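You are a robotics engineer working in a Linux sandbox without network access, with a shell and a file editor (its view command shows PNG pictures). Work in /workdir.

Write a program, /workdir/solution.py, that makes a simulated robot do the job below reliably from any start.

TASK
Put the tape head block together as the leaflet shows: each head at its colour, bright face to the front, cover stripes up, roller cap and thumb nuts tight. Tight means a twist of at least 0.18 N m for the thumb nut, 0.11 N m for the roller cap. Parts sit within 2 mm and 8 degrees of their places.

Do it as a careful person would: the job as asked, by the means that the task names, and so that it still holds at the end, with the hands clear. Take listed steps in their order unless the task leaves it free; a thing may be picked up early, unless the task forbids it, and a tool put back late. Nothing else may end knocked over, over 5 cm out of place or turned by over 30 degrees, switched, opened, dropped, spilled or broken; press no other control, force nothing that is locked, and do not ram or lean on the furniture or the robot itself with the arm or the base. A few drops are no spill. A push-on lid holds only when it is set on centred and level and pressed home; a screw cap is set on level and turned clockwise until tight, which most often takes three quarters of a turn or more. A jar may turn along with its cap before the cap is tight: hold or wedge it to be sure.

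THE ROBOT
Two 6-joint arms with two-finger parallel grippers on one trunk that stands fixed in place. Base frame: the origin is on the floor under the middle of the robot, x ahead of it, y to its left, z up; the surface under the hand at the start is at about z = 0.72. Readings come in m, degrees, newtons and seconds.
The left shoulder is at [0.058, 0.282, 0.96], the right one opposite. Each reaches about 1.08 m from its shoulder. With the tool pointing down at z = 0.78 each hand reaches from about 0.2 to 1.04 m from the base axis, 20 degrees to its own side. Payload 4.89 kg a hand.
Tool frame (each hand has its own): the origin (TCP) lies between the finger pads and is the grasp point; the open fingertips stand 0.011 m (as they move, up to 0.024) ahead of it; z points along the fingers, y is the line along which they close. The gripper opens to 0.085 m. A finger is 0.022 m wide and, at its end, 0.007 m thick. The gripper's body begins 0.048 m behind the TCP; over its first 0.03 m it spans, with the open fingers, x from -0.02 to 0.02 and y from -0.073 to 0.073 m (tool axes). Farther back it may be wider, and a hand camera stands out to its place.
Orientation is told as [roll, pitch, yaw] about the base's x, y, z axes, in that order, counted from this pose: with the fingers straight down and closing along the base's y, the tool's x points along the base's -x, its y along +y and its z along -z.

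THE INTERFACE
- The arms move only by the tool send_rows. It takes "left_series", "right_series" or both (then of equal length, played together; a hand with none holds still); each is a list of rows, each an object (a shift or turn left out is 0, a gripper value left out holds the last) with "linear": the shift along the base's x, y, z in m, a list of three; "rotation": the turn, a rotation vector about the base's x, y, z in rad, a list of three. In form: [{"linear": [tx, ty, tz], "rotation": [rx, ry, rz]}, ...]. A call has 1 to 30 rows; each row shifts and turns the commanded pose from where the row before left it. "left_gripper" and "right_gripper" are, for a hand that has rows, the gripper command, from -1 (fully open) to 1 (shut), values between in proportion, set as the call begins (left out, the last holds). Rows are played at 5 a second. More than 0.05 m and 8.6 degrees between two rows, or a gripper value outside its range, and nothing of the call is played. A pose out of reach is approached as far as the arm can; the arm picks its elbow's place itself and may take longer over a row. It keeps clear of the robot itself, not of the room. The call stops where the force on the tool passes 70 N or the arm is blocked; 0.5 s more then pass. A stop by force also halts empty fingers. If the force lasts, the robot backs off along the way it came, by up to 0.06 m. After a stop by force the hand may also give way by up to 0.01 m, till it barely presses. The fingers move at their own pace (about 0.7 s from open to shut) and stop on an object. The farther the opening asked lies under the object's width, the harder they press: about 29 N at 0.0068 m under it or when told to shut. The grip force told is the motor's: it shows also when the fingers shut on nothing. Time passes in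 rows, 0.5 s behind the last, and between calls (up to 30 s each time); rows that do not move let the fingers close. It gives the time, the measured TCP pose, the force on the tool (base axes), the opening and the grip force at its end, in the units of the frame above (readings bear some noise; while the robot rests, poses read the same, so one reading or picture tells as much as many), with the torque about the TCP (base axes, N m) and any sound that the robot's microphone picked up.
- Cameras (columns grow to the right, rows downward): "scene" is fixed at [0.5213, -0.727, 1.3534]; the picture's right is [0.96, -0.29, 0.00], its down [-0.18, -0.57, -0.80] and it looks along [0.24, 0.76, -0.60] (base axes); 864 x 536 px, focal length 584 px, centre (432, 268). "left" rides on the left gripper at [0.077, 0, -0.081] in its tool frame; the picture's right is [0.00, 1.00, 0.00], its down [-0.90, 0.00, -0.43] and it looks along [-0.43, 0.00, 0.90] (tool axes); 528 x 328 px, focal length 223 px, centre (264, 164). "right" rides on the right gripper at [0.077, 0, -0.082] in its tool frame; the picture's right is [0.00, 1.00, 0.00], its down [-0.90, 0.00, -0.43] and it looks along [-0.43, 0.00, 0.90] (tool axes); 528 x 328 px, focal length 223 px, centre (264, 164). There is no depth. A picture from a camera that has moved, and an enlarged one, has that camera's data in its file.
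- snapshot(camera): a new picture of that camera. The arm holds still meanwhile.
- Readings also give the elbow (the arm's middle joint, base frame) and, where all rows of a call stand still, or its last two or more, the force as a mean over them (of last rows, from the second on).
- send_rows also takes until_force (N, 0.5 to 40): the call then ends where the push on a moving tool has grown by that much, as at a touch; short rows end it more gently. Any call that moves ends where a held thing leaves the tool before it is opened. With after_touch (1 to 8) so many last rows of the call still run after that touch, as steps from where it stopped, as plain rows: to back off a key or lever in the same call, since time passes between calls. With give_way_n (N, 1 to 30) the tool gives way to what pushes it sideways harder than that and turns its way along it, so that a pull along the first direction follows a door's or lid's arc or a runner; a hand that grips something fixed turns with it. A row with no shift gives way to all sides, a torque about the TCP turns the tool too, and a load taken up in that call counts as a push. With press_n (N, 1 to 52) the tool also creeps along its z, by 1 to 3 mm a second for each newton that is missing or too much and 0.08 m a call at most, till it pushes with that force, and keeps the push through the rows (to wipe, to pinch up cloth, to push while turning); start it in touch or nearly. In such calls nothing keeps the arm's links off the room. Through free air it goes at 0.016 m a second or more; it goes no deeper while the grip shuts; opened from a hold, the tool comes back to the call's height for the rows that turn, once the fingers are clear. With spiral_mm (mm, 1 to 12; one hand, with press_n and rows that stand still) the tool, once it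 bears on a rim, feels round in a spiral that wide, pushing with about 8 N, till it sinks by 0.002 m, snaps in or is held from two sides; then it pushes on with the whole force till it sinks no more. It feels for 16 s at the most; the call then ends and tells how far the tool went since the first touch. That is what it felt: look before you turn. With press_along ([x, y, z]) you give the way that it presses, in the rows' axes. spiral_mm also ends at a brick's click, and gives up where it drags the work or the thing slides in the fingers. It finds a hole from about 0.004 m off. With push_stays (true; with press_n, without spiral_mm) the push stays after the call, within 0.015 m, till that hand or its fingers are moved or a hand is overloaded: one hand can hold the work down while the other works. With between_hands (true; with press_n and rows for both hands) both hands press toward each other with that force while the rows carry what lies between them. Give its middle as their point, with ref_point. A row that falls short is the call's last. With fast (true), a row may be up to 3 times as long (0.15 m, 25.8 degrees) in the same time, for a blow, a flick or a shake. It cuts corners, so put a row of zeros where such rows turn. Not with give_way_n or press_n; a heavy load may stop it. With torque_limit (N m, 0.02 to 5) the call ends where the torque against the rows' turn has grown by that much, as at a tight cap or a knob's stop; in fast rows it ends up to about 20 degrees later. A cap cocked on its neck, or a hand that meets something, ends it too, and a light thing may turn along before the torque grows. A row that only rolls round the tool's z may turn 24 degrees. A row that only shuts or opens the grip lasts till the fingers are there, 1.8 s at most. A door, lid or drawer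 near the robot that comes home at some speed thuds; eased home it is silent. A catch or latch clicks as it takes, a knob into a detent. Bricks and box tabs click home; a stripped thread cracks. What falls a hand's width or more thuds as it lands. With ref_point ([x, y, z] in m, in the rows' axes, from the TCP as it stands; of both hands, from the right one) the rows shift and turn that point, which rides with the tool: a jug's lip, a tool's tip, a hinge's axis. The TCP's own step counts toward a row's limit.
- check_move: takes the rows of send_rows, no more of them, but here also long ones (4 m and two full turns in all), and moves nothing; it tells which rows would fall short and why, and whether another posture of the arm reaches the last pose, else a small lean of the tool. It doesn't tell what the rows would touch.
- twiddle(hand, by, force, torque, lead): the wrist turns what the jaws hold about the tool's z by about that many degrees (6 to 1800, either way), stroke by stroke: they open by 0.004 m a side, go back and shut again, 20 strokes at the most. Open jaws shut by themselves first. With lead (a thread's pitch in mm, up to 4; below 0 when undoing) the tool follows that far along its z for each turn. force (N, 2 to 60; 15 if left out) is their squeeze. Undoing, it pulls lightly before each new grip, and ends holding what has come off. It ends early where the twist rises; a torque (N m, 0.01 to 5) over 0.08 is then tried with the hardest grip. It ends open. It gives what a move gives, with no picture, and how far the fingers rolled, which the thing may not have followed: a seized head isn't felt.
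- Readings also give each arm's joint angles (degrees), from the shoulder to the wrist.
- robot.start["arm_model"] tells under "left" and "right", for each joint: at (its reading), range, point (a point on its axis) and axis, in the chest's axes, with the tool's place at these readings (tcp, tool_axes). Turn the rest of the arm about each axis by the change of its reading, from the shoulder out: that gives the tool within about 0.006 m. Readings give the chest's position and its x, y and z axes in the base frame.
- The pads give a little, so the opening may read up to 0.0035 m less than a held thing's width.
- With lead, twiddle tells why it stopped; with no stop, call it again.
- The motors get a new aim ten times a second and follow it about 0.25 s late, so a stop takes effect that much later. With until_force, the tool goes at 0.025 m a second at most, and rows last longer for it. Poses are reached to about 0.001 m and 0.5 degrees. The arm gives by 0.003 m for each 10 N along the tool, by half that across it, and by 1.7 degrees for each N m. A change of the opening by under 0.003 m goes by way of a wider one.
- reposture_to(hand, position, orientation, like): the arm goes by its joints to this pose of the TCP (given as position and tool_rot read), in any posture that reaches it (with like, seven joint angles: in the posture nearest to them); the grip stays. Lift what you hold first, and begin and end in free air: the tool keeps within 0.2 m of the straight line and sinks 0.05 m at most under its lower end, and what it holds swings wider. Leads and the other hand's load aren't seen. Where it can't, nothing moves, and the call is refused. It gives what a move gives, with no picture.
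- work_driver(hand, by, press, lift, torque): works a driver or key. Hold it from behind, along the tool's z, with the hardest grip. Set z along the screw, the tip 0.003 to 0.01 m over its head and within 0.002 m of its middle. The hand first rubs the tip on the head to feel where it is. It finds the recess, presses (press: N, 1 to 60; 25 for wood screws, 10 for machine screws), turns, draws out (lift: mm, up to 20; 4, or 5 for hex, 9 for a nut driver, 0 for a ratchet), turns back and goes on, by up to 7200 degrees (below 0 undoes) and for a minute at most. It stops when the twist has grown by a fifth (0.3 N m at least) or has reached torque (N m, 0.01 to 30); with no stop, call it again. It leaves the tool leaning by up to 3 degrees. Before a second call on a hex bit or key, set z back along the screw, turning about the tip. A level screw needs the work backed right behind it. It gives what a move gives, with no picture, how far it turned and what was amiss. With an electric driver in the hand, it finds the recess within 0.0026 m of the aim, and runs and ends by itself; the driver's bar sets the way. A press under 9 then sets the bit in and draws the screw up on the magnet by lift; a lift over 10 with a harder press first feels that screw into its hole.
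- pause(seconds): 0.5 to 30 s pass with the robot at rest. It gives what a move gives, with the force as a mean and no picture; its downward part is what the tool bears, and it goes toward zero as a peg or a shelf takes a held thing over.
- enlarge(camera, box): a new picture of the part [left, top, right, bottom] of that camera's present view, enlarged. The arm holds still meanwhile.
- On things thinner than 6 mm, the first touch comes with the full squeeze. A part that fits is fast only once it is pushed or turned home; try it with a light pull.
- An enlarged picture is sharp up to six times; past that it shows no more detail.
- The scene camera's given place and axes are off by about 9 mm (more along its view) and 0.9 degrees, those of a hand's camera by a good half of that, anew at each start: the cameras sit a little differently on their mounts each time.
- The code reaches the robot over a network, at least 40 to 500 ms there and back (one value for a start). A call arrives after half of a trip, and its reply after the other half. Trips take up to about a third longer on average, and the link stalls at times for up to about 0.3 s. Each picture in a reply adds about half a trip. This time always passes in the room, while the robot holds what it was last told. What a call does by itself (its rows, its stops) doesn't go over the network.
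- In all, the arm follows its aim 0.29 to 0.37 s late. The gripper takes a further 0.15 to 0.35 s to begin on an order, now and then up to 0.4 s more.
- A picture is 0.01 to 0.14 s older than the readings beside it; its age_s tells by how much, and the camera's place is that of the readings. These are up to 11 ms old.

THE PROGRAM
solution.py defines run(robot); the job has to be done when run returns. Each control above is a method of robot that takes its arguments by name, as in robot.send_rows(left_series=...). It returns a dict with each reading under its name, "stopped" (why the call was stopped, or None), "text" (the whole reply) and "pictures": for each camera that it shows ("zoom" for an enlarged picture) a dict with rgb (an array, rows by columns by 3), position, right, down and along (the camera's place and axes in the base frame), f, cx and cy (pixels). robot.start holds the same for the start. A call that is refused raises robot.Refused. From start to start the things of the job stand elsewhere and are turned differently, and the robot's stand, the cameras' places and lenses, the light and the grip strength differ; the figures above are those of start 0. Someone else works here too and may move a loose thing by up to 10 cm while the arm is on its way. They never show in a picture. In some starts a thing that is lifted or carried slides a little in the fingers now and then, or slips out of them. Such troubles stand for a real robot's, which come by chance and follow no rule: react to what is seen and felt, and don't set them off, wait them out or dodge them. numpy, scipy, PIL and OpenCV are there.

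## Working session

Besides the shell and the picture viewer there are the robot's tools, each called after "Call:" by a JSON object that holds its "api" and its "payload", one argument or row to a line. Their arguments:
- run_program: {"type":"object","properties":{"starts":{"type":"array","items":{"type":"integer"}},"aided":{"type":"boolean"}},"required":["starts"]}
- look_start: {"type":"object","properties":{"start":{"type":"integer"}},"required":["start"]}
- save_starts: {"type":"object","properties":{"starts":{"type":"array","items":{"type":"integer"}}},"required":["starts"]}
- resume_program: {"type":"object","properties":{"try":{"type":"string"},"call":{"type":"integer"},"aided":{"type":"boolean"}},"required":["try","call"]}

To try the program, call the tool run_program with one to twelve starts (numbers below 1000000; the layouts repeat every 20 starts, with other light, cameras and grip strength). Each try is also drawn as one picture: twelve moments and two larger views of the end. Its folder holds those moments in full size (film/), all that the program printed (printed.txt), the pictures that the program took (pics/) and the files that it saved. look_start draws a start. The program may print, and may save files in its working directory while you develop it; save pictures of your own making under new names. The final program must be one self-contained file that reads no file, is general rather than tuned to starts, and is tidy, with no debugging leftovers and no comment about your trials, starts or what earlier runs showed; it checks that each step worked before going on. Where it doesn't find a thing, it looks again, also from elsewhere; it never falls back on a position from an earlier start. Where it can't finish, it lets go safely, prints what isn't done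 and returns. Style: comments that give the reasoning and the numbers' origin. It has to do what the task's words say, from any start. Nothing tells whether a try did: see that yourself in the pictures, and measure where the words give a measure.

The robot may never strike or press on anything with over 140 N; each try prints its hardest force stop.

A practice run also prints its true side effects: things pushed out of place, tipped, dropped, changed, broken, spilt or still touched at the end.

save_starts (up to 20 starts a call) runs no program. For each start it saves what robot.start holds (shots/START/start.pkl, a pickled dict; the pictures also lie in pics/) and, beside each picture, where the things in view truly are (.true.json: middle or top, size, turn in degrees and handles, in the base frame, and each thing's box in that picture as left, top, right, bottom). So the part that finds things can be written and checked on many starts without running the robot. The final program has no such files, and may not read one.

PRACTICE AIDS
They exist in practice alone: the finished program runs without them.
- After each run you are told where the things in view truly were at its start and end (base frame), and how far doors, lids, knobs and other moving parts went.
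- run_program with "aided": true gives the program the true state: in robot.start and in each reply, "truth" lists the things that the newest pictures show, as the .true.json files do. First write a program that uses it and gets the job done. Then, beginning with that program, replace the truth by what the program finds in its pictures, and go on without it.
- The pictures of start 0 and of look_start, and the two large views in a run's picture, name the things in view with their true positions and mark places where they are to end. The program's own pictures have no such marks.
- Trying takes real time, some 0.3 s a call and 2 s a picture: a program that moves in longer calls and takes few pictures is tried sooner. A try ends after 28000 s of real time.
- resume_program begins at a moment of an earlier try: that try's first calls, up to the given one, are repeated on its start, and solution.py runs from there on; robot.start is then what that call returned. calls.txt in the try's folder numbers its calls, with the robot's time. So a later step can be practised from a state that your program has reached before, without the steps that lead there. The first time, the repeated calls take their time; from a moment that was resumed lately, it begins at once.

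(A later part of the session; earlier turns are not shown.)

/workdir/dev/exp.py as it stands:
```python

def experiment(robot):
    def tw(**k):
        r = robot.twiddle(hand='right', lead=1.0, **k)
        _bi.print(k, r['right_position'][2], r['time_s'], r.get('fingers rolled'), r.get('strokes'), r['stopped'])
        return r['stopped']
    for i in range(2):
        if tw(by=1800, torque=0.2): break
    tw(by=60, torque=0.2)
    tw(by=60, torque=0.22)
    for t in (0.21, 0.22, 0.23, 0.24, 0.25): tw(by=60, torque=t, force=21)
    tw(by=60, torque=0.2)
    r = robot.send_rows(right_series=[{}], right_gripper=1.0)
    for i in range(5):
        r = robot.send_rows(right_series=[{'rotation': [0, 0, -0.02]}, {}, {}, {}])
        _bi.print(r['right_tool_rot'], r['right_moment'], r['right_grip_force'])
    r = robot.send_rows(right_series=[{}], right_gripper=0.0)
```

```bash
cd /workdir && ls && ls dev && cat dev/build.sh && cat dev/wrap.py && cat dev/fault2.py && wc -l src/*.py
```

```text
dev
pics
runs
shots
solution.py
src
start0
ba0.py
ba1.py
base.py
brief.sh
build.sh
cache.py
ctx.sh
exp.py
exp1.py
exp2.py
fault.py
fault2.py
fits_false.pkl
fits_true.pkl
ids.py
ld.py
ld7.py
ld8.py
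lens005.pkl
meas.py
mkfits.py
mont.py
old
pick.py
show.py
spy.py
sub.py
t_cal.py
t_cal2.py
t_closed.py
t_cover.py
t_fall.py
t_hand.py
t_insp.py
t_plan.py
t_rank.py
t_station.py
t_survey.py
t_tile.py
t_tile2.py
t_tile3.py
t_tint.py
t_tune.py
t_vis.py
tr.py
tri.py
twyaw.py
vis.py
vis0.py
wrap.py
cd /workdir; cat src/*.py > dev/vis.py; cat src/*.py dev/spy.py dev/exp.py dev/wrap.py $1 > solution.py; python3 -c "import solution"; rm -rf __pycache__


# ---- development only -------------------------------------------------------------------
def _T(t): return None if t is None else '%s %s yaw %.1f %s q%.2f' % (t.kind.name if t.kind else 'plate', np.round(t.centre, 1), t.yaw, 'tilt %.0f' % t.tilt if t.kind else '', t.quality)
def _wrap(owner, name, after):
    f = owner[name] if isinstance(owner, dict) else getattr(owner, name)
    def g(*a, **k):
        r = f(*a, **k); LOG('  >', name, after(r, *a)); return r
    if isinstance(owner, dict): owner[name] = g
    else: setattr(owner, name, g)
_wrap(globals(), 'identify', lambda r, v, k, around, *a: '%s at %s -> %s' % (k.name, np.round(around), _T(r)))
_wrap(globals(), 'calibrate', lambda r, v, *a: '%s %s' % (_T(r), v[0].lens.error))
_wrap(Job, 'measure_plate', lambda r, s: _T(s.plate))
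_wrap(Job, 'in_fingers', lambda r, *a: '%s q%.2f' % (r.centre, r.quality))
_wrap(Job, 'scan', lambda r, *a: ' | '.join('%s %.0f,%.0f q%.2f' % (t.kind.name, *t.centre[:2], t.quality) for t, _ in r[:14]))
_wrap(Seat, 'holds', lambda r, s, pl, p: '%s %s d%s q%.2f' % (r, s.kind.name, p.centre - s.filled(pl).centre, p.quality))
_bf = best_fit
def best_fit(views, guesses, *a):
    r = _bf(views, guesses, *a)
    if a == (8,): LOG('  > near', r.centre - guesses[0].centre, 'yaw %.1f q%.2f' % (wrap(r.yaw - guesses[0].yaw), r.quality))
    return r
_feel = Hand.feel
def _f(s, z, force):
    r = _feel(s, z, force); LOG('  > feel', force, r, '%.1f' % (s.pose[2] - z)); return r
Hand.feel = _f
def print(*a):
    LOG('=====', *a)
    if 'in place' not in a[0]: _bi.print(*a)
_jobs = []; _init = Job.__init__
def _i(s, r): _init(s, r); _jobs.append(s)
Job.__init__ = _i
_run = run
def run(robot):
    robot = Spy(robot)
    if robot.start['time_s'] > 0: return experiment(robot)
    try: _run(robot)
    except Exception: LOG(_tb.format_exc()); raise
    finally: robot.save({h.side: (h.lens.offset, h.lens.error, h.lens.white) for j in _jobs for h in (j.hand, j.idle)})


# ---- development only: lets go of the cover several times in mid-carry --------------------
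_plan = {}; _arm = []
_travel = Hand.travel
def _t(s, goal, opening=None):
    if s.load and _arm and _plan.get(_arm[0]) and apart(goal, s.pose) > 60:
        f, aim = _plan[_arm[0]].pop()
        if aim is not None:
            _travel(s, at_height(aim, TRANSIT))
        start, end = (at_height(p, max(p[2], TRANSIT)) for p in (s.aim, s.unwound(goal)))
        s.move(start, start + f * (end - start))
        w, s.load = s.load.width, None
        s.send([start + min(f + 0.3, 1.1) * (end - start)], 0, w + 4)
        s.set_fingers(0)
        raise Setback("INJECTED drop")
    _travel(s, goal, opening)
Hand.travel = _t
_insert = Job.insert; _first = {}
def _ins(s, move, held, seat):
    n = SEATS.index(seat); _arm[:] = [n]
    hand, pose = _first.setdefault(n, (s.hand, s.hand.aim.copy()))
    if _plan.get(n) and hand is s.hand: _plan[n][-1] = (_plan[n][-1][0], pose)
    try: _insert(s, move, held, seat)
    finally: _arm.clear()
Job.insert = _ins
def _fill(s, seat):
    if seat.thread: return
    left = ATTEMPTS
    while left:
        left -= 1
        try:
            if s.step(seat):
                s.done.append(seat); print(f"{seat.kind.name}: in place"); return
        except Setback as e:
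            LOG('=====', f"{seat.kind.name}: {e}")
            if 'INJ' in str(e): left = ATTEMPTS
    raise Stuck('attempts')
Job.fill = _fill
_run2 = run
def run(robot):
    rng = np.random.default_rng(int(np.asarray(robot.start['pictures']['left']['rgb']).sum()))
    _plan[9] = [(rng.uniform(0.0, 1), None) for _ in range(5)]
    _plan[int(rng.choice([0, 1, 2, 3, 4, 5, 7, 8]))] = [(rng.uniform(0.0, 1), None) for _ in range(2)]
    _run2(robot)
  259 src/a_models.py
  383 src/b_vision.py
  203 src/c_hand.py
  194 src/d_plan.py
  355 src/e_job.py
 1394 total
```

```bash
cd /workdir && cat src/a_models.py src/b_vision.py
```

```text
"""Puts the tape head block together in the order of its leaflet.

Both hand cameras are calibrated on the plate's printed labels and survey the table. Things
are found by their edges, because the metal parts look anything from dark to blinding white.
Each part is looked at again from close by, gripped, measured in the fingers, lowered by feel
and checked in its seat. A part that was moved or has slipped is searched for anew; one that
lies on its side, or that no single arm can bring, goes by way of a free spot on the table.

Lengths are in mm and angles in degrees; only the robot's own calls use m and rad.
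"""
from collections import Counter
from dataclasses import dataclass, field, replace
from functools import cached_property
from itertools import product

import cv2
import numpy as np
from scipy.interpolate import RegularGridInterpolator
from scipy.spatial.transform import Rotation

# ------------------------------------------------------------------------------------------
# Shapes. A model is an array of edge points, each with the edge's direction (n x 6), in the
# thing's own frame. All sizes were measured in calibrated close-up pictures of the parts.
# ------------------------------------------------------------------------------------------

TABLE = 720.0               # from the task
BOARD = TABLE + 10.0        # top of the wooden parts boards
RAILS = BOARD + 12.0        # the cover waits on two rails
DECK = TABLE + 28.0         # top of the head plate
UP = np.array([0.0, 0.0, 1.0])


def turned(x=0.0, y=0.0, z=0.0):
    """The matrix of a rotation vector in degrees."""
    return cv2.Rodrigues(np.radians(np.array([x, y, z], float)))[0]


def wrap(angle, period=360.0):
    return (angle + period / 2) % period - period / 2


def bearing(vector):
    return float(np.degrees(np.arctan2(vector[1], vector[0])))


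def apart(a, b):
    """Distance between places, seen from above."""
    return np.linalg.norm(a[..., :2] - b[..., :2], axis=-1)


def line(a, b, step=1.8):
    """Edge points between two corners, keeping off the corners themselves."""
    a, b = np.array(a, float), np.array(b, float)
    length = np.linalg.norm(b - a)
    share = np.linspace(0, 1, max(int(length / step), 1) + 2)[1:-1, None]
    return np.hstack([a + share * (b - a), np.tile((b - a) / length, (len(share), 1))])


def rectangle(length, width, step, x=0.0, y=0.0, z=0.0):
    corners = [(x + i * length / 2, y + j * width / 2, z)
               for i, j in ((-1, -1), (1, -1), (1, 1), (-1, 1))]
    return np.vstack([line(corners[k - 1], corners[k], step) for k in range(4)])


def ring(radius, z=0.0, n=30, x=0.0, y=0.0, span=(0.0, 360.0), squash=1.0):
    a = np.radians(span[0] + (np.arange(n) + 0.5) / n * (span[1] - span[0]))
    along = np.c_[-np.sin(a), squash * np.cos(a), np.zeros(n)]
    return np.c_[x + radius * np.cos(a), y + squash * radius * np.sin(a), np.full(n, z),
                 along / np.linalg.norm(along, axis=1, keepdims=True)]


def lifted(model, z):
    return model + [0, 0, z, 0, 0, 0]


@dataclass(frozen=True, eq=False)
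class Shape:
    """A solid of stacked prisms. Heights count from its foot, its own frame from its middle."""
    size: tuple             # along its x (where the fingers hold it), y and z
    slabs: tuple            # (anticlockwise outline, bottom, top) of each prism
    marks: tuple            # further edges: holes, corners and colour borders
    bare: float             # height of it that stays below the fingertips
    period: float = 0.0     # turn after which it looks the same; 0 if it is round
    reversible: bool = False

    @cached_property
    def wires(self):
        rims = [lifted(outline, z) for outline, *ends in self.slabs for z in ends]
        return np.vstack(rims + list(self.marks))

    def edges(self, eye):
        """The edges and contours that show from a place in the shape's own frame."""
        eye = eye + UP * self.size[2] / 2
        edges, solids = [self.wires], []
        for outline, low, high in self.slabs:
            normals = np.cross(outline[:, 3:], UP)
            offsets = (normals * outline[:, :3]).sum(1)
            solids.append((np.vstack([normals, UP, -UP]), np.r_[offsets, high, -low]))
            facing = normals @ eye - offsets
            for i in np.flatnonzero(facing * np.roll(facing, 1) < 0):
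                graze = outline[i if abs(facing[i]) < abs(facing[i - 1]) else i - 1, :3]
                edges.append(line(graze + UP * low, graze + UP * high))
        edges = np.vstack(edges)
        rays = eye - edges[:, :3]
        rays /= np.linalg.norm(rays, axis=1, keepdims=True)
        shows = np.abs((rays * edges[:, 3:]).sum(1)) < 0.85     # not seen nearly end-on
        for normals, offsets in solids:
            # A ray is blocked if it enters all of a prism's half-spaces before it leaves one.
            # The prism is taken 0.15 smaller, so that it does not hide its own near edges.
            speed = rays @ normals.T + 1e-9
            crossing = (offsets - 0.15 - edges[:, :3] @ normals.T) / speed
            shows &= (np.where(speed < 0, crossing, 0).max(1)
                      > np.where(speed > 0, crossing, np.inf).min(1))
        return lifted(edges[shows], -self.size[2] / 2)


HEAD_FACE = ring(11.8, n=18, y=-3.2, span=(180, 360), squash=0.66)     # the front is at -y
HEAD = Shape(
    (24, 22, 26.2),
    ((np.vstack([HEAD_FACE, line((11.8, -3.2, 0), (11.8, 10.8, 0)),
                 line((11.8, 10.8, 0), (-11.8, 10.8, 0)),
                 line((-11.8, 10.8, 0), (-11.8, -3.2, 0))]), 0, 26.2),),
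    (line((-11.8, -3.2, 26.2), (11.8, -3.2, 26.2), 1.2), lifted(HEAD_FACE, 6.5),
     *(line((x, y, z), (x, y, 26.2)) for x in (-11.8, 11.8) for y, z in ((-3.2, 6.5), (10.8, 0)))),
    bare=11, period=360)
SPOOL = Shape((21, 21, 22), ((ring(11.6), 0, 3), (ring(10.5), 3, 19), (ring(11.6), 19, 22)),
              (ring(4.3, 0), ring(4.3, 22)), bare=3, reversible=True)
WHEEL = Shape((32, 32, 18), ((ring(15.9), 0.4, 17.6),),
              tuple(ring(r, z, 20) for r in (8, 5.35) for z in (0, 18)), bare=3, reversible=True)
KNOB = Shape((26, 26, 14), ((ring(12.5), 0, 12),), (ring(10.45, 14), ring(3.7, 0)), bare=4.5)
TUBE = Shape((16, 16, 32), ((ring(8, n=24), 0, 32),), (ring(4.4, 0, 20), ring(4.4, 32, 20)),
             bare=12, reversible=True)      # the fingertips stay above a board or its pegs
STRIP = Shape((42, 208, 4), ((rectangle(42.3, 208.2, 5), 0, 4),),
              (*(ring(3.8, z, 16, y=y) for y in (-88, 88) for z in (0, 4)),
               *(line((x, -68, 4.3), (x, 68, 4.3), 10) for x in (-15.1, -8.9, 8.9, 15.1))),
              bare=-3, period=180)          # its marks are the two holes and the stripes
COLLARED = Shape((26, 26, 14), ((ring(7), 0, 3.2), (ring(12.1), 3.2, 13.6)),
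                 (ring(3.6, 0), ring(3.6, 14)), bare=3)


@dataclass(frozen=True, eq=False)
class Kind:
    name: str
    shape: Shape
    tint: str = ""          # its paint; the unpainted and the black parts have none
    twist: float = 0.0      # N m that the task asks of a threaded part


ERASE = Kind("erase head", HEAD)
RECORD = Kind("record head", HEAD, "red")
PLAY = Kind("playback head", HEAD, "blue")
GUIDE = Kind("guide roller", SPOOL)
PINCH = Kind("pinch roller", WHEEL)
CAP = Kind("roller cap", KNOB, "red", twist=0.11)
PILLAR = Kind("spacer pillar", TUBE)
COVER = Kind("head cover", STRIP)
NUT = Kind("thumb nut", COLLARED, twist=0.18)
KINDS = (ERASE, RECORD, PLAY, GUIDE, PINCH, CAP, PILLAR, COVER, NUT)


@dataclass(frozen=True, eq=False)
class Thing:
    """A part, or the plate, as it was last seen."""
    centre: np.ndarray
    turn: np.ndarray
    kind: Kind = None
    quality: float = 0.0    # share of its model's edges that the pictures showed

    def placed(self, model):
        """A model's points and directions in the base frame."""
        return model[:, :3] @ self.turn.T + self.centre, model[:, 3:] @ self.turn.T

    def nudged(self, change):
        return replace(self, centre=self.centre + change[:3], turn=turned(*change[3:6]) @ self.turn)

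    def edges(self, view):
        return self.kind.shape.edges((view.place - self.centre) @ self.turn)

    @cached_property
    def points(self):
        shape = self.kind.shape
        return self.placed(lifted(shape.wires, -shape.size[2] / 2))[0]

    @property
    def foot(self):
        return self.points[:, 2].min()

    @property
    def yaw(self):
        return bearing(self.turn[:, 0])

    @property
    def tilt(self):
        """How far it is from upright."""
        upward = abs(self.turn[2, 2]) if self.kind.shape.reversible else self.turn[2, 2]
        return float(np.degrees(np.arccos(np.clip(upward, -1, 1))))

    @property
    def looks_round(self):
        return not self.kind.shape.period and abs(self.turn[2, 2]) > 0.7

    def standing_at(self, place):
        return replace(self, centre=place + UP * (self.centre[2] - self.foot))

    def levelled(self):
        """The pose that it falls into on level ground."""
        nearest = np.abs(self.turn[2] / self.kind.shape.size).argmax()
        axis = np.cross(self.turn[:, nearest] * np.sign(self.turn[2, nearest]), UP)
        sine = np.linalg.norm(axis) + 1e-9
        return self.nudged(np.r_[0, 0, 0, axis / sine * np.degrees(np.arcsin(sine))])


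# The plate's frame has its origin in the middle of the deck and the labels towards +y.
LABELS = np.vstack([rectangle(38, 13, 2, x, 52) for x in (-46, 0, 46)])
PLATE = np.vstack([LABELS[::2], rectangle(299, 129, 6)])


def on_plate(plate, points, margin=0.0):
    aside = np.abs((points - plate.centre) @ plate.turn[:, :2])
    return np.all(aside < np.add((150, 65), margin), axis=-1)


@dataclass(frozen=True, eq=False)
class Seat:
    """A part's place, in the plate's frame."""
    kind: Kind
    x: float
    y: float
    foot: float
    entry: float            # top of the frame or pin that the part is lowered onto
    thread: float = 0.0     # how far it is screwed down, at 1 mm a turn
    yaw: float = 0.0

    def filled(self, plate):
        """The part as it sits in this seat."""
        centre = [self.x, self.y, self.foot + self.kind.shape.size[2] / 2]
        return Thing(plate.centre + plate.turn @ centre, plate.turn @ turned(z=self.yaw), self.kind)

    def holds(self, plate, part):
        """The task's 2 mm and 8 degrees; heights are seen less sharply, but also felt."""
        goal, period = self.filled(plate), self.kind.shape.period
        return (apart(part.centre, goal.centre) < 2 and abs(part.foot - goal.foot) < 3
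                and part.tilt < 8 and (not period or abs(wrap(part.yaw - goal.yaw, period)) < 8))


SEATS = (       # in the leaflet's order
    Seat(ERASE, -46, 18, 0, 6), Seat(RECORD, 0, 18, 0, 6), Seat(PLAY, 46, 18, 0, 6),
    Seat(GUIDE, -128, -22, 3, 27.5), Seat(GUIDE, 128, -22, 3, 27.5),
    Seat(PINCH, 58, -42.7, 3, 29.5), Seat(CAP, 58, -42.7, 22, 29.5, thread=4),
    Seat(PILLAR, -88, 18, 0, 48), Seat(PILLAR, 88, 18, 0, 48), Seat(COVER, 0, 18, 32, 48, yaw=90),
    Seat(NUT, -88, 18, 37, 48, thread=6), Seat(NUT, 88, 18, 37, 48, thread=6))

FRAME = Kind("head frame", Shape((31, 29, 6), ((rectangle(31, 29, 3), 0, 6),), (), bare=0))
FRAMES = [replace(seat, kind=FRAME) for seat in SEATS if seat.kind.shape is HEAD]
FIXTURES = np.vstack([      # the tops of the deck, the head frames, the pins and the capstan
    *(rectangle(300, width, 8) for width in range(130, 0, -16)),
    *(rectangle(31, 29, 3, s.x, s.y, s.entry) for s in FRAMES),
    *(ring(3.5, s.entry, 8, s.x, s.y) for s in SEATS if s.kind in (GUIDE, PINCH, PILLAR)),
    ring(4, 24, 8, 58, -21)])


# ------------------------------------------------------------------------------------------
# Pictures
# ------------------------------------------------------------------------------------------

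# A true fit of a part finds 70 to 100 per cent of its edges, down to 50 if it lies askew or is
# partly hidden. Chance fits, as on the leaflet's drawings, get up to 63.
CLEAR, DOUBTFUL = 0.66, 0.5


@dataclass
class Lens:
    """What is learnt about one hand camera."""
    offset: np.ndarray      # its given place less the place that the tool's reading implies
    # True mount against the given one: shift (3), turn (3), and focal length in per cent.
    error: np.ndarray = field(default_factory=lambda: np.zeros(7))
    white: np.ndarray = field(default_factory=lambda: np.ones(3))


class View:
    """One picture with the geometry of the camera that took it."""

    def __init__(self, picture, lens):
        self.lens = lens
        self.rgb = cv2.GaussianBlur(np.asarray(picture["rgb"], np.float32), (0, 0), 0.8)
        self.size = np.array(self.rgb.shape[1::-1])
        self.mask = np.pad(np.ones(self.size[::-1] - 6, np.uint8), 3)   # where edges count
        self.f = picture["f"]
        # Array indices count pixel centres, the camera's data count pixel corners.
        self.middle = np.array([picture["cx"], picture["cy"]]) - 0.5
        axes = np.column_stack([picture[k] for k in ("right", "down", "along")])
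        self.given_axes = Rotation.from_matrix(axes).as_matrix()
        self.given_place = 1000 * np.asarray(picture["position"]) - lens.offset

    @cached_property
    def slopes(self):
        return slopes_of(self.rgb)

    def camera(self):
        error = self.lens.error
        return (self.given_place + self.given_axes @ error[:3],
                self.given_axes @ turned(*error[3:6]), self.f * (1 + error[6] / 100))

    @property
    def place(self):
        return self.camera()[0]

    def project(self, points):
        place, axes, f = self.camera()
        seen = (points - place) @ axes
        return self.middle + f * seen[..., :2] / np.maximum(seen[..., 2:], 1.0)

    def on_level(self, pixel, z):
        """Where the ray through a pixel meets the height z."""
        place, axes, f = self.camera()
        ray = axes @ np.r_[(pixel - self.middle) / f, 1]
        return place + ray * (z - place[2]) / ray[2]

    def shows(self, pixels):
        at = np.clip(np.rint(pixels), 0, self.size - 1).astype(int)
        return self.mask[at[..., 1], at[..., 0]] > 0

    def ignore(self, thing):
        """Keeps the edges of a thing that is accounted for out of further searches."""
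        pixels = self.project(thing.points)
        if self.shows(pixels).any():
            hull = cv2.convexHull(pixels.astype(np.int32))
            cv2.fillConvexPoly(self.mask, hull, 0)
            cv2.polylines(self.mask, [hull], True, 0, int(4 / self.pixel_size(thing.centre)) + 1)

    def pixel_size(self, point):
        place, axes, f = self.camera()
        return max(float((point - place) @ axes[:, 2]), 1.0) / f

    def colours(self, points):
        """The colours at these points without the camera's cast, which clipped glare lacks."""
        raw = sample(self.rgb, self.project(points)[None])[0]
        return np.where(raw.min(1, keepdims=True) > 210, raw, raw / self.lens.white)

    def grain(self, around, half, cell):
        """Which way the edges run in a square of 2 * half + 1 cells, as seen from above.
< truncated lines 342-355 >
...xis=2, keepdims=True) + 0.2)


def slopes_of(image):
    return [cv2.Sobel(image, -1, i, 1 - i, scale=1 / 8) for i in (1, 0)]


def sample(image, pixels):
    pixels = pixels.astype(np.float32)
    return cv2.remap(image, pixels[..., 0], pixels[..., 1], cv2.INTER_CUBIC,
                     borderMode=cv2.BORDER_REPLICATE)


def search(views, guesses, edges_of, span, cell, rise=0.0):
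    """Slides guesses, which differ only in their turn, to where their edges fit best.

    They may move by span to all sides and, with two views, by rise up or down. Returns them
    with the best first.
    """
    around = guesses[0].centre
    heights = np.arange(-rise, rise + 1, 2 * cell) if len(views) > 1 else np.zeros(1)
    steps = int(span / cell)
    half = int(1.25 * np.linalg.norm(edges_of(guesses[0], views[0])[:, :3], axis=1).max() / cell) + 2
    prepared = []
    for view in views:
        eye = view.place - around
        # A thing that stands higher shows farther from the camera's foot.
        shifts = np.rint(np.outer(heights / (heights - eye[2]), eye[:2]) / cell).astype(int)
        margin = np.abs(shifts).max()
        prepared.append((view, eye, shifts + margin,
                         view.grain(around, steps + margin + half, cell)))
    found = []
    for guess in guesses:
        total = 0
        for view, eye, shifts, grain in prepared:
            points, along = guess.placed(edges_of(guess, view))
            points, along = (p[:, :2] - p[:, 2:] * eye[:2] / eye[2] for p in (points - around, along))
            column, row = np.clip(np.rint(points / cell).astype(int) + half, 0, 2 * half).T
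            doubled = 2 * np.arctan2(along[:, 0], -along[:, 1])
            pattern = np.zeros((2 * half + 1, 2 * half + 1, 2), np.float32)
            np.add.at(pattern, (row, column), np.c_[np.cos(doubled), np.sin(doubled)] / len(row))
            if np.linalg.eigvalsh(np.cov(points.T))[0] < 5 ** 2:
                pattern /= 2        # seen edge-on, a flat thing would fit any straight line
            score = cv2.matchTemplate(grain, pattern, cv2.TM_CCORR)
            total = total + np.array([score[j:j + 2 * steps + 1, i:i + 2 * steps + 1]
                                      for i, j in shifts]) / len(views)
        level, row, column = np.unravel_index(total.argmax(), total.shape)
        aside = cell * np.array([column - steps, row - steps]) * (1 - heights[level] / eye[2])
        found.append(replace(guess, centre=around + np.r_[aside, heights[level]],
                             quality=float(total.max())))
    return sorted(found, key=lambda thing: -thing.quality)


def find_edges(view, points, along, reach):
    """For each model point, the strongest like-running edge within reach (pixels).

    Returns the edges' pixels, their normals, and which of them were found.
    """
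    pixels = view.project(points)
    tangent = view.project(points + 0.1 * along) - pixels
    tangent /= np.linalg.norm(tangent, axis=1, keepdims=True) + 1e-9
    normal = tangent[:, ::-1] * [1, -1]
    steps = np.arange(-int(2 * reach) - 1, int(2 * reach) + 2) / 2
    across = pixels[:, None] + steps[:, None] * normal[:, None]
    gx, gy = (sample(slope, across) for slope in view.slopes)
    strength, askew = (np.linalg.norm(gx * d[:, :1, None] + gy * d[:, 1:, None], axis=2)
                       for d in (normal, tangent))
    before, here, after = strength[:, :-2], strength[:, 1:-1], strength[:, 2:]
    # A peak of the slope, above the noise (3 grey levels a pixel), within 35 degrees.
    peak = (here >= before) & (here > after) & (here > 3) & (askew[:, 1:-1] < 0.7 * here)
    merit = peak * np.sqrt(here) * np.exp(-0.5 * (steps[1:-1] / reach) ** 2)
    at = np.arange(len(points)), merit.argmax(1)
    bend = np.minimum(before[at] - 2 * here[at] + after[at], -1e-6)
    shift = steps[1:-1][at[1]] + 0.25 * (before[at] - after[at]) / bend
    return pixels + shift[:, None] * normal, normal, peak[at] & view.shows(pixels)


def align(views, draw, slack, reaches):
    """Finds the values, starting from zeros, for which draw(values, view) lies on the edges.

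    slack is how large each value may be expected to be (0: fixed), reaches are the ever smaller
    search distances in mm. Returns the values and the share of the drawn points that have an
    edge within the last of them.
    """
    values, free = np.zeros(len(slack)), np.flatnonzero(slack)
    # Edges are good to about 0.3 pixels, which sets the weight of the first guess.
    pull = np.diag((0.3 / np.asarray(slack, float)[free]) ** 2)

    def observe(reach):
        for view in views:
            points, along = draw(values, view)
            reach_px = np.clip(reach / view.pixel_size(points.mean(0)), 0.9, 60)
            yield (view, reach_px) + find_edges(view, points, along, reach_px)

    def misses(trial):
        return np.concatenate([((view.project(draw(trial, view)[0]) - edge) * normal).sum(1)[found]
                               for view, _, edge, normal, found in seen])

    for reach in reaches[:-1]:
        seen = list(observe(reach))
        scale = np.concatenate([np.full(s[4].sum(), max(s[1] / 3, 0.4)) for s in seen])
        miss = misses(values)
        slope = np.column_stack([(misses(values + 0.01 * np.eye(len(values))[i]) - miss) / 0.01
                                 for i in free])
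        step = np.zeros(len(free))
        for _ in range(4):      # Cauchy weights: stray edges count for little
            weighted = slope.T / (1 + ((miss + slope @ step) / scale) ** 2)
            step = -np.linalg.solve(weighted @ slope + pull, weighted @ miss + pull @ values[free])
        values[free] += step
    return values, float(np.mean(np.concatenate([s[4] for s in observe(reaches[-1])])))


def refine(views, part, rise=0.0, tip=0.0):
    """Fits a part from a rough pose; rise and tip are the doubts about its height and tilt."""
    for reaches in ((2.0, 1.5, 1.0, 1.0), (1.0, 0.7, 0.5, 0.4)):
        models = {view: part.edges(view) for view in views}
        change, quality = align(views, lambda v, view: part.nudged(v).placed(models[view]),
                                (5, 5, rise, tip, tip, 3), reaches)
        part = replace(part.nudged(change), quality=quality)
    return part


def tint_of(views, part):
    """The paint on a part. Colour ratios outlast dim light and a good deal of glare."""
    inner = np.vstack([part.centre + share * (part.points - part.centre) for share in (0.5, 0.8)])
    colours = np.vstack([view.colours(inner) for view in views])
    red, green, blue = np.log(np.maximum(colours, 0) + 5).T
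    # Even with its bright face up, a head shows its paint on a seventh of these points.
    shares = {"": 0.08 if part.kind.shape is HEAD else 0.2, "blue": np.mean(blue - red > 0.3),
              "red": np.mean((red - green > 0.4) & (red - green > 2 * (green - blue)))}
    return max(shares, key=shares.get)


def resting_turns(shape, fallen):
    """The ways in which a part may rest: upright, or after a fall on any of its sides."""
    rests = [(0, 0)]
    if fallen and not shape.reversible:
        rests += [(180, 0)]
    if shape is HEAD and fallen:
        rests += [(90, 0), (-90, 0), (0, 90), (0, -90)]
    elif shape is STRIP and fallen:     # with one long edge on a board or a rail
        rests += [(0, roll) for roll in (-45, -30, -15, 15, 30, 45)]
    elif not shape.period and (fallen or shape is TUBE):    # the slim pillars topple easily
        rests += [(90, 0)]
    turns = []
    for rest in rests:
        period = shape.period or (1 if rest[0] != 90 else 180 if shape.reversible else 360)
        # In steps that move the part's ends by about 2.5 mm.
        turns += [turned(z=yaw) @ turned(*rest) for yaw in np.arange(0, period, 290 / max(shape.size))]
    return turns


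def best_fit(views, guesses, span, rise=0.0, tip=0.0):
    """The best of the guesses at a part, after they were slid into place and refined."""
    cell = max(0.8, 2 * views[0].pixel_size(guesses[0].centre))
    rough = search(views, guesses, Thing.edges, span, cell, rise)
    rough = rough[:5] + [part for part in rough[5:] if part.turn is guesses[0].turn]
    # Once more, now with the size and perspective that go with the place found.
    rough = [search(views, [part], Thing.edges, 8 * cell, cell, 2 * cell)[0] for part in rough]
    return max((refine(views, part, rise, tip) for part in rough + guesses[:1]),
               key=lambda part: evidence(views, part))


def soundness(views, part):
    """A fit's quality, marked down if one of its sides lacks edges.

    Long straight lines, as on a board or the leaflet, fit a lying part on two sides only.
    """
    outwards, founds = [], []
    for view in views:
        points, along = part.placed(part.edges(view))
        reach = max(0.6 / view.pixel_size(part.centre), 0.9)
        edge, normal, found = find_edges(view, points, along, reach)
        normal *= np.sign((normal * (edge - view.project(part.centre))).sum(1, keepdims=True))
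        outwards.append(normal[view.shows(edge)])
        founds.append(found[view.shows(edge)])
    sides = ring(1, n=24)[:, :2] @ np.vstack(outwards).T > 0.7      # quarters of a turn
    shares = ((sides & np.concatenate(founds)).sum(1) + 0.25) / (sides.sum(1) + 1)
    return min(part.quality, shares.min() + 0.3)


def evidence(views, part):
    """Edges found beyond chance. Of two models that fit, the one that explains more wins."""
    count = sum(len(part.edges(view)) for view in views)
    return ((part.quality + soundness(views, part)) / 2 - 0.3) * count ** 0.5


def detect(views, kind, around, span, rise=0.0, fallen=False):
    """The best fit of a part of this kind near a place."""
    guesses = [Thing(around, turn, kind) for turn in resting_turns(kind.shape, fallen)]
    part = best_fit(views, guesses, span, rise, tip=10 * (fallen and kind is COVER))
    return part.levelled() if part.tilt < 4 else part


def propped(views, part):
    """The same part, or a clearly better fit of it as leaning on something."""
    turns = [turn for turn in resting_turns(part.kind.shape, True)
             if part.kind is not COVER or abs(turn[:, 1] @ part.turn[:, 1]) > 0.99]
    guesses = [replace(part, turn=turned(x, y) @ turn)
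               for x, y in product((-24, -8, 8, 24), repeat=2) for turn in turns]
    other = best_fit(views, guesses, 10, 20, 10)
    guesses = [other.nudged([0, 0, 0, 4 * x, 4 * y, 1.5 * z])
               for x, y, z in product(range(-2, 3), repeat=3)]
    other = best_fit(views, guesses, 8, 6, 5)
    return other if soundness(views, other) > soundness(views, part) + 0.12 else part


def identify(views, kind, around, span, fallen):
    """The part of this kind's shape that two views show near a place, or None.

    A shape may also fit a part of another kind quite well, but the right one then does better.
    """
    part = detect(views, kind, around, span, span, fallen)
    if fallen and soundness(views, part) < 0.72:
        part = propped(views, part)
    tint = tint_of(views, part)
    painted = {other.shape: other for other in KINDS if other.tint == tint}
    if soundness(views, part) < DOUBTFUL or kind.shape not in painted:
        return None
    for shape in set(painted) - {kind.shape, STRIP}:
        rival = detect(views, painted[shape], part.centre, 6, 6, fallen)
        if (kind is not COVER and np.linalg.norm(rival.centre - part.centre) < 12
                and evidence(views, rival) > evidence(views, part)):
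            return None
    return replace(part, kind=painted[kind.shape], quality=soundness(views, part))


def fit_plate(view, plate, reach):
    """The plate's pose from a guess; the flat, sharply printed labels have the last word."""
    for model, reaches in ((PLATE, (reach, 3, 2, 2)), (LABELS, (1.5, 1.0, 0.6, 0.4))):
        change, quality = align([view], lambda v, _: plate.nudged(v).placed(model),
                                (30, 30, 0, 0, 0, 20), reaches)
        plate = replace(plate.nudged(change), quality=quality)
    return plate


def find_plate(view):
    """The plate's pose without any guess."""
    middle = view.on_level(view.size / 2, DECK)
    guesses = [Thing(middle, turned(z=yaw)) for yaw in range(0, 360, 2)]
    return max((fit_plate(view, plate.nudged([0, 0, 0, 0, 0, flip]), 6) for flip in (0, 180)
                for plate in search([view], guesses, lambda *_: PLATE, 200, 2.5)[:4]),
               key=lambda plate: plate.quality)


def calibrate(views, rough):
    """Fits a camera's mount together with the plate's pose, from views on all sides."""
    lens, labels = views[0].lens, rough.placed(LABELS)[0].mean(0)
    anchor = views[0].project(labels)

    def draw(values, _):
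        lens.error = error + values[6:]
        return plate.nudged(values).placed(model)

    # The task gives about 5 mm (more along the view) and 0.5 degrees for a hand camera's
    # mount. That is enough to mistake one edge for the next, so the fit starts from many sides.
    slack = (30, 30, 0, 0, 0, 10, 5, 5, 8, 0.5, 0.5, 0.5, 0.1)
    fits = []
    for shift in product(range(-12, 13, 6), range(-12, 13, 6), (-9, 9)):
        lens.error = np.r_[shift, np.zeros(4)]
        plate = replace(rough, centre=rough.centre + views[0].on_level(anchor, DECK) - labels)
        for model, reaches in ((PLATE, (7, 6, 5, 4, 3, 2, 2)), (LABELS, (1.5, 1, 0.6, 0.6, 0.5))):
            error = lens.error
            change, quality = align(views, draw, slack, reaches)
            plate = replace(plate.nudged(change), quality=quality)
        fits.append((plate, lens.error))
    plate, lens.error = max(fits, key=lambda fit: fit[0].quality)
    # The plate is plain aluminium: its bare front half shows the camera's colour cast.
    bare, lens.white = plate.placed(rectangle(120, 20, 4, -30, -20))[0], np.ones(3)
    colours = np.array([np.median(view.colours(bare), 0) for view in views])
    lens.white = np.median(colours / colours.mean(1, keepdims=True), 0)
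    return plate


def bare_table(view, plate):
    """A function that tells, for places (x, y), how far around them the table is bare."""
    x, y = np.arange(400, 900, 4.0), np.arange(-500, 500, 4.0)
    grid = np.stack(np.broadcast_arrays(x[:, None], y, TABLE), axis=2)
    pixels = view.project(grid)
    # Logarithms make the limits hold in any light. Shadows are soft and change the hue little.
    image = np.log(np.maximum(sample(view.rgb, pixels), 0) + 10)
    hue = image - image.mean(2, keepdims=True)
    bare = view.shows(pixels) & ~on_plate(plate, grid)
    bare &= np.linalg.norm(np.dstack(slopes_of(image)), axis=2) < 0.07
    usual = np.median(hue[bare & on_plate(plate, grid, 60)], 0)
    bare &= np.linalg.norm(hue - usual, axis=2) < 0.07
    room = 4 * cv2.distanceTransform(np.pad(bare[1:-1, 1:-1], 1).astype(np.uint8), cv2.DIST_L2, 5)
    return RegularGridInterpolator((x, y), room.astype(float), bounds_error=False, fill_value=0)
```

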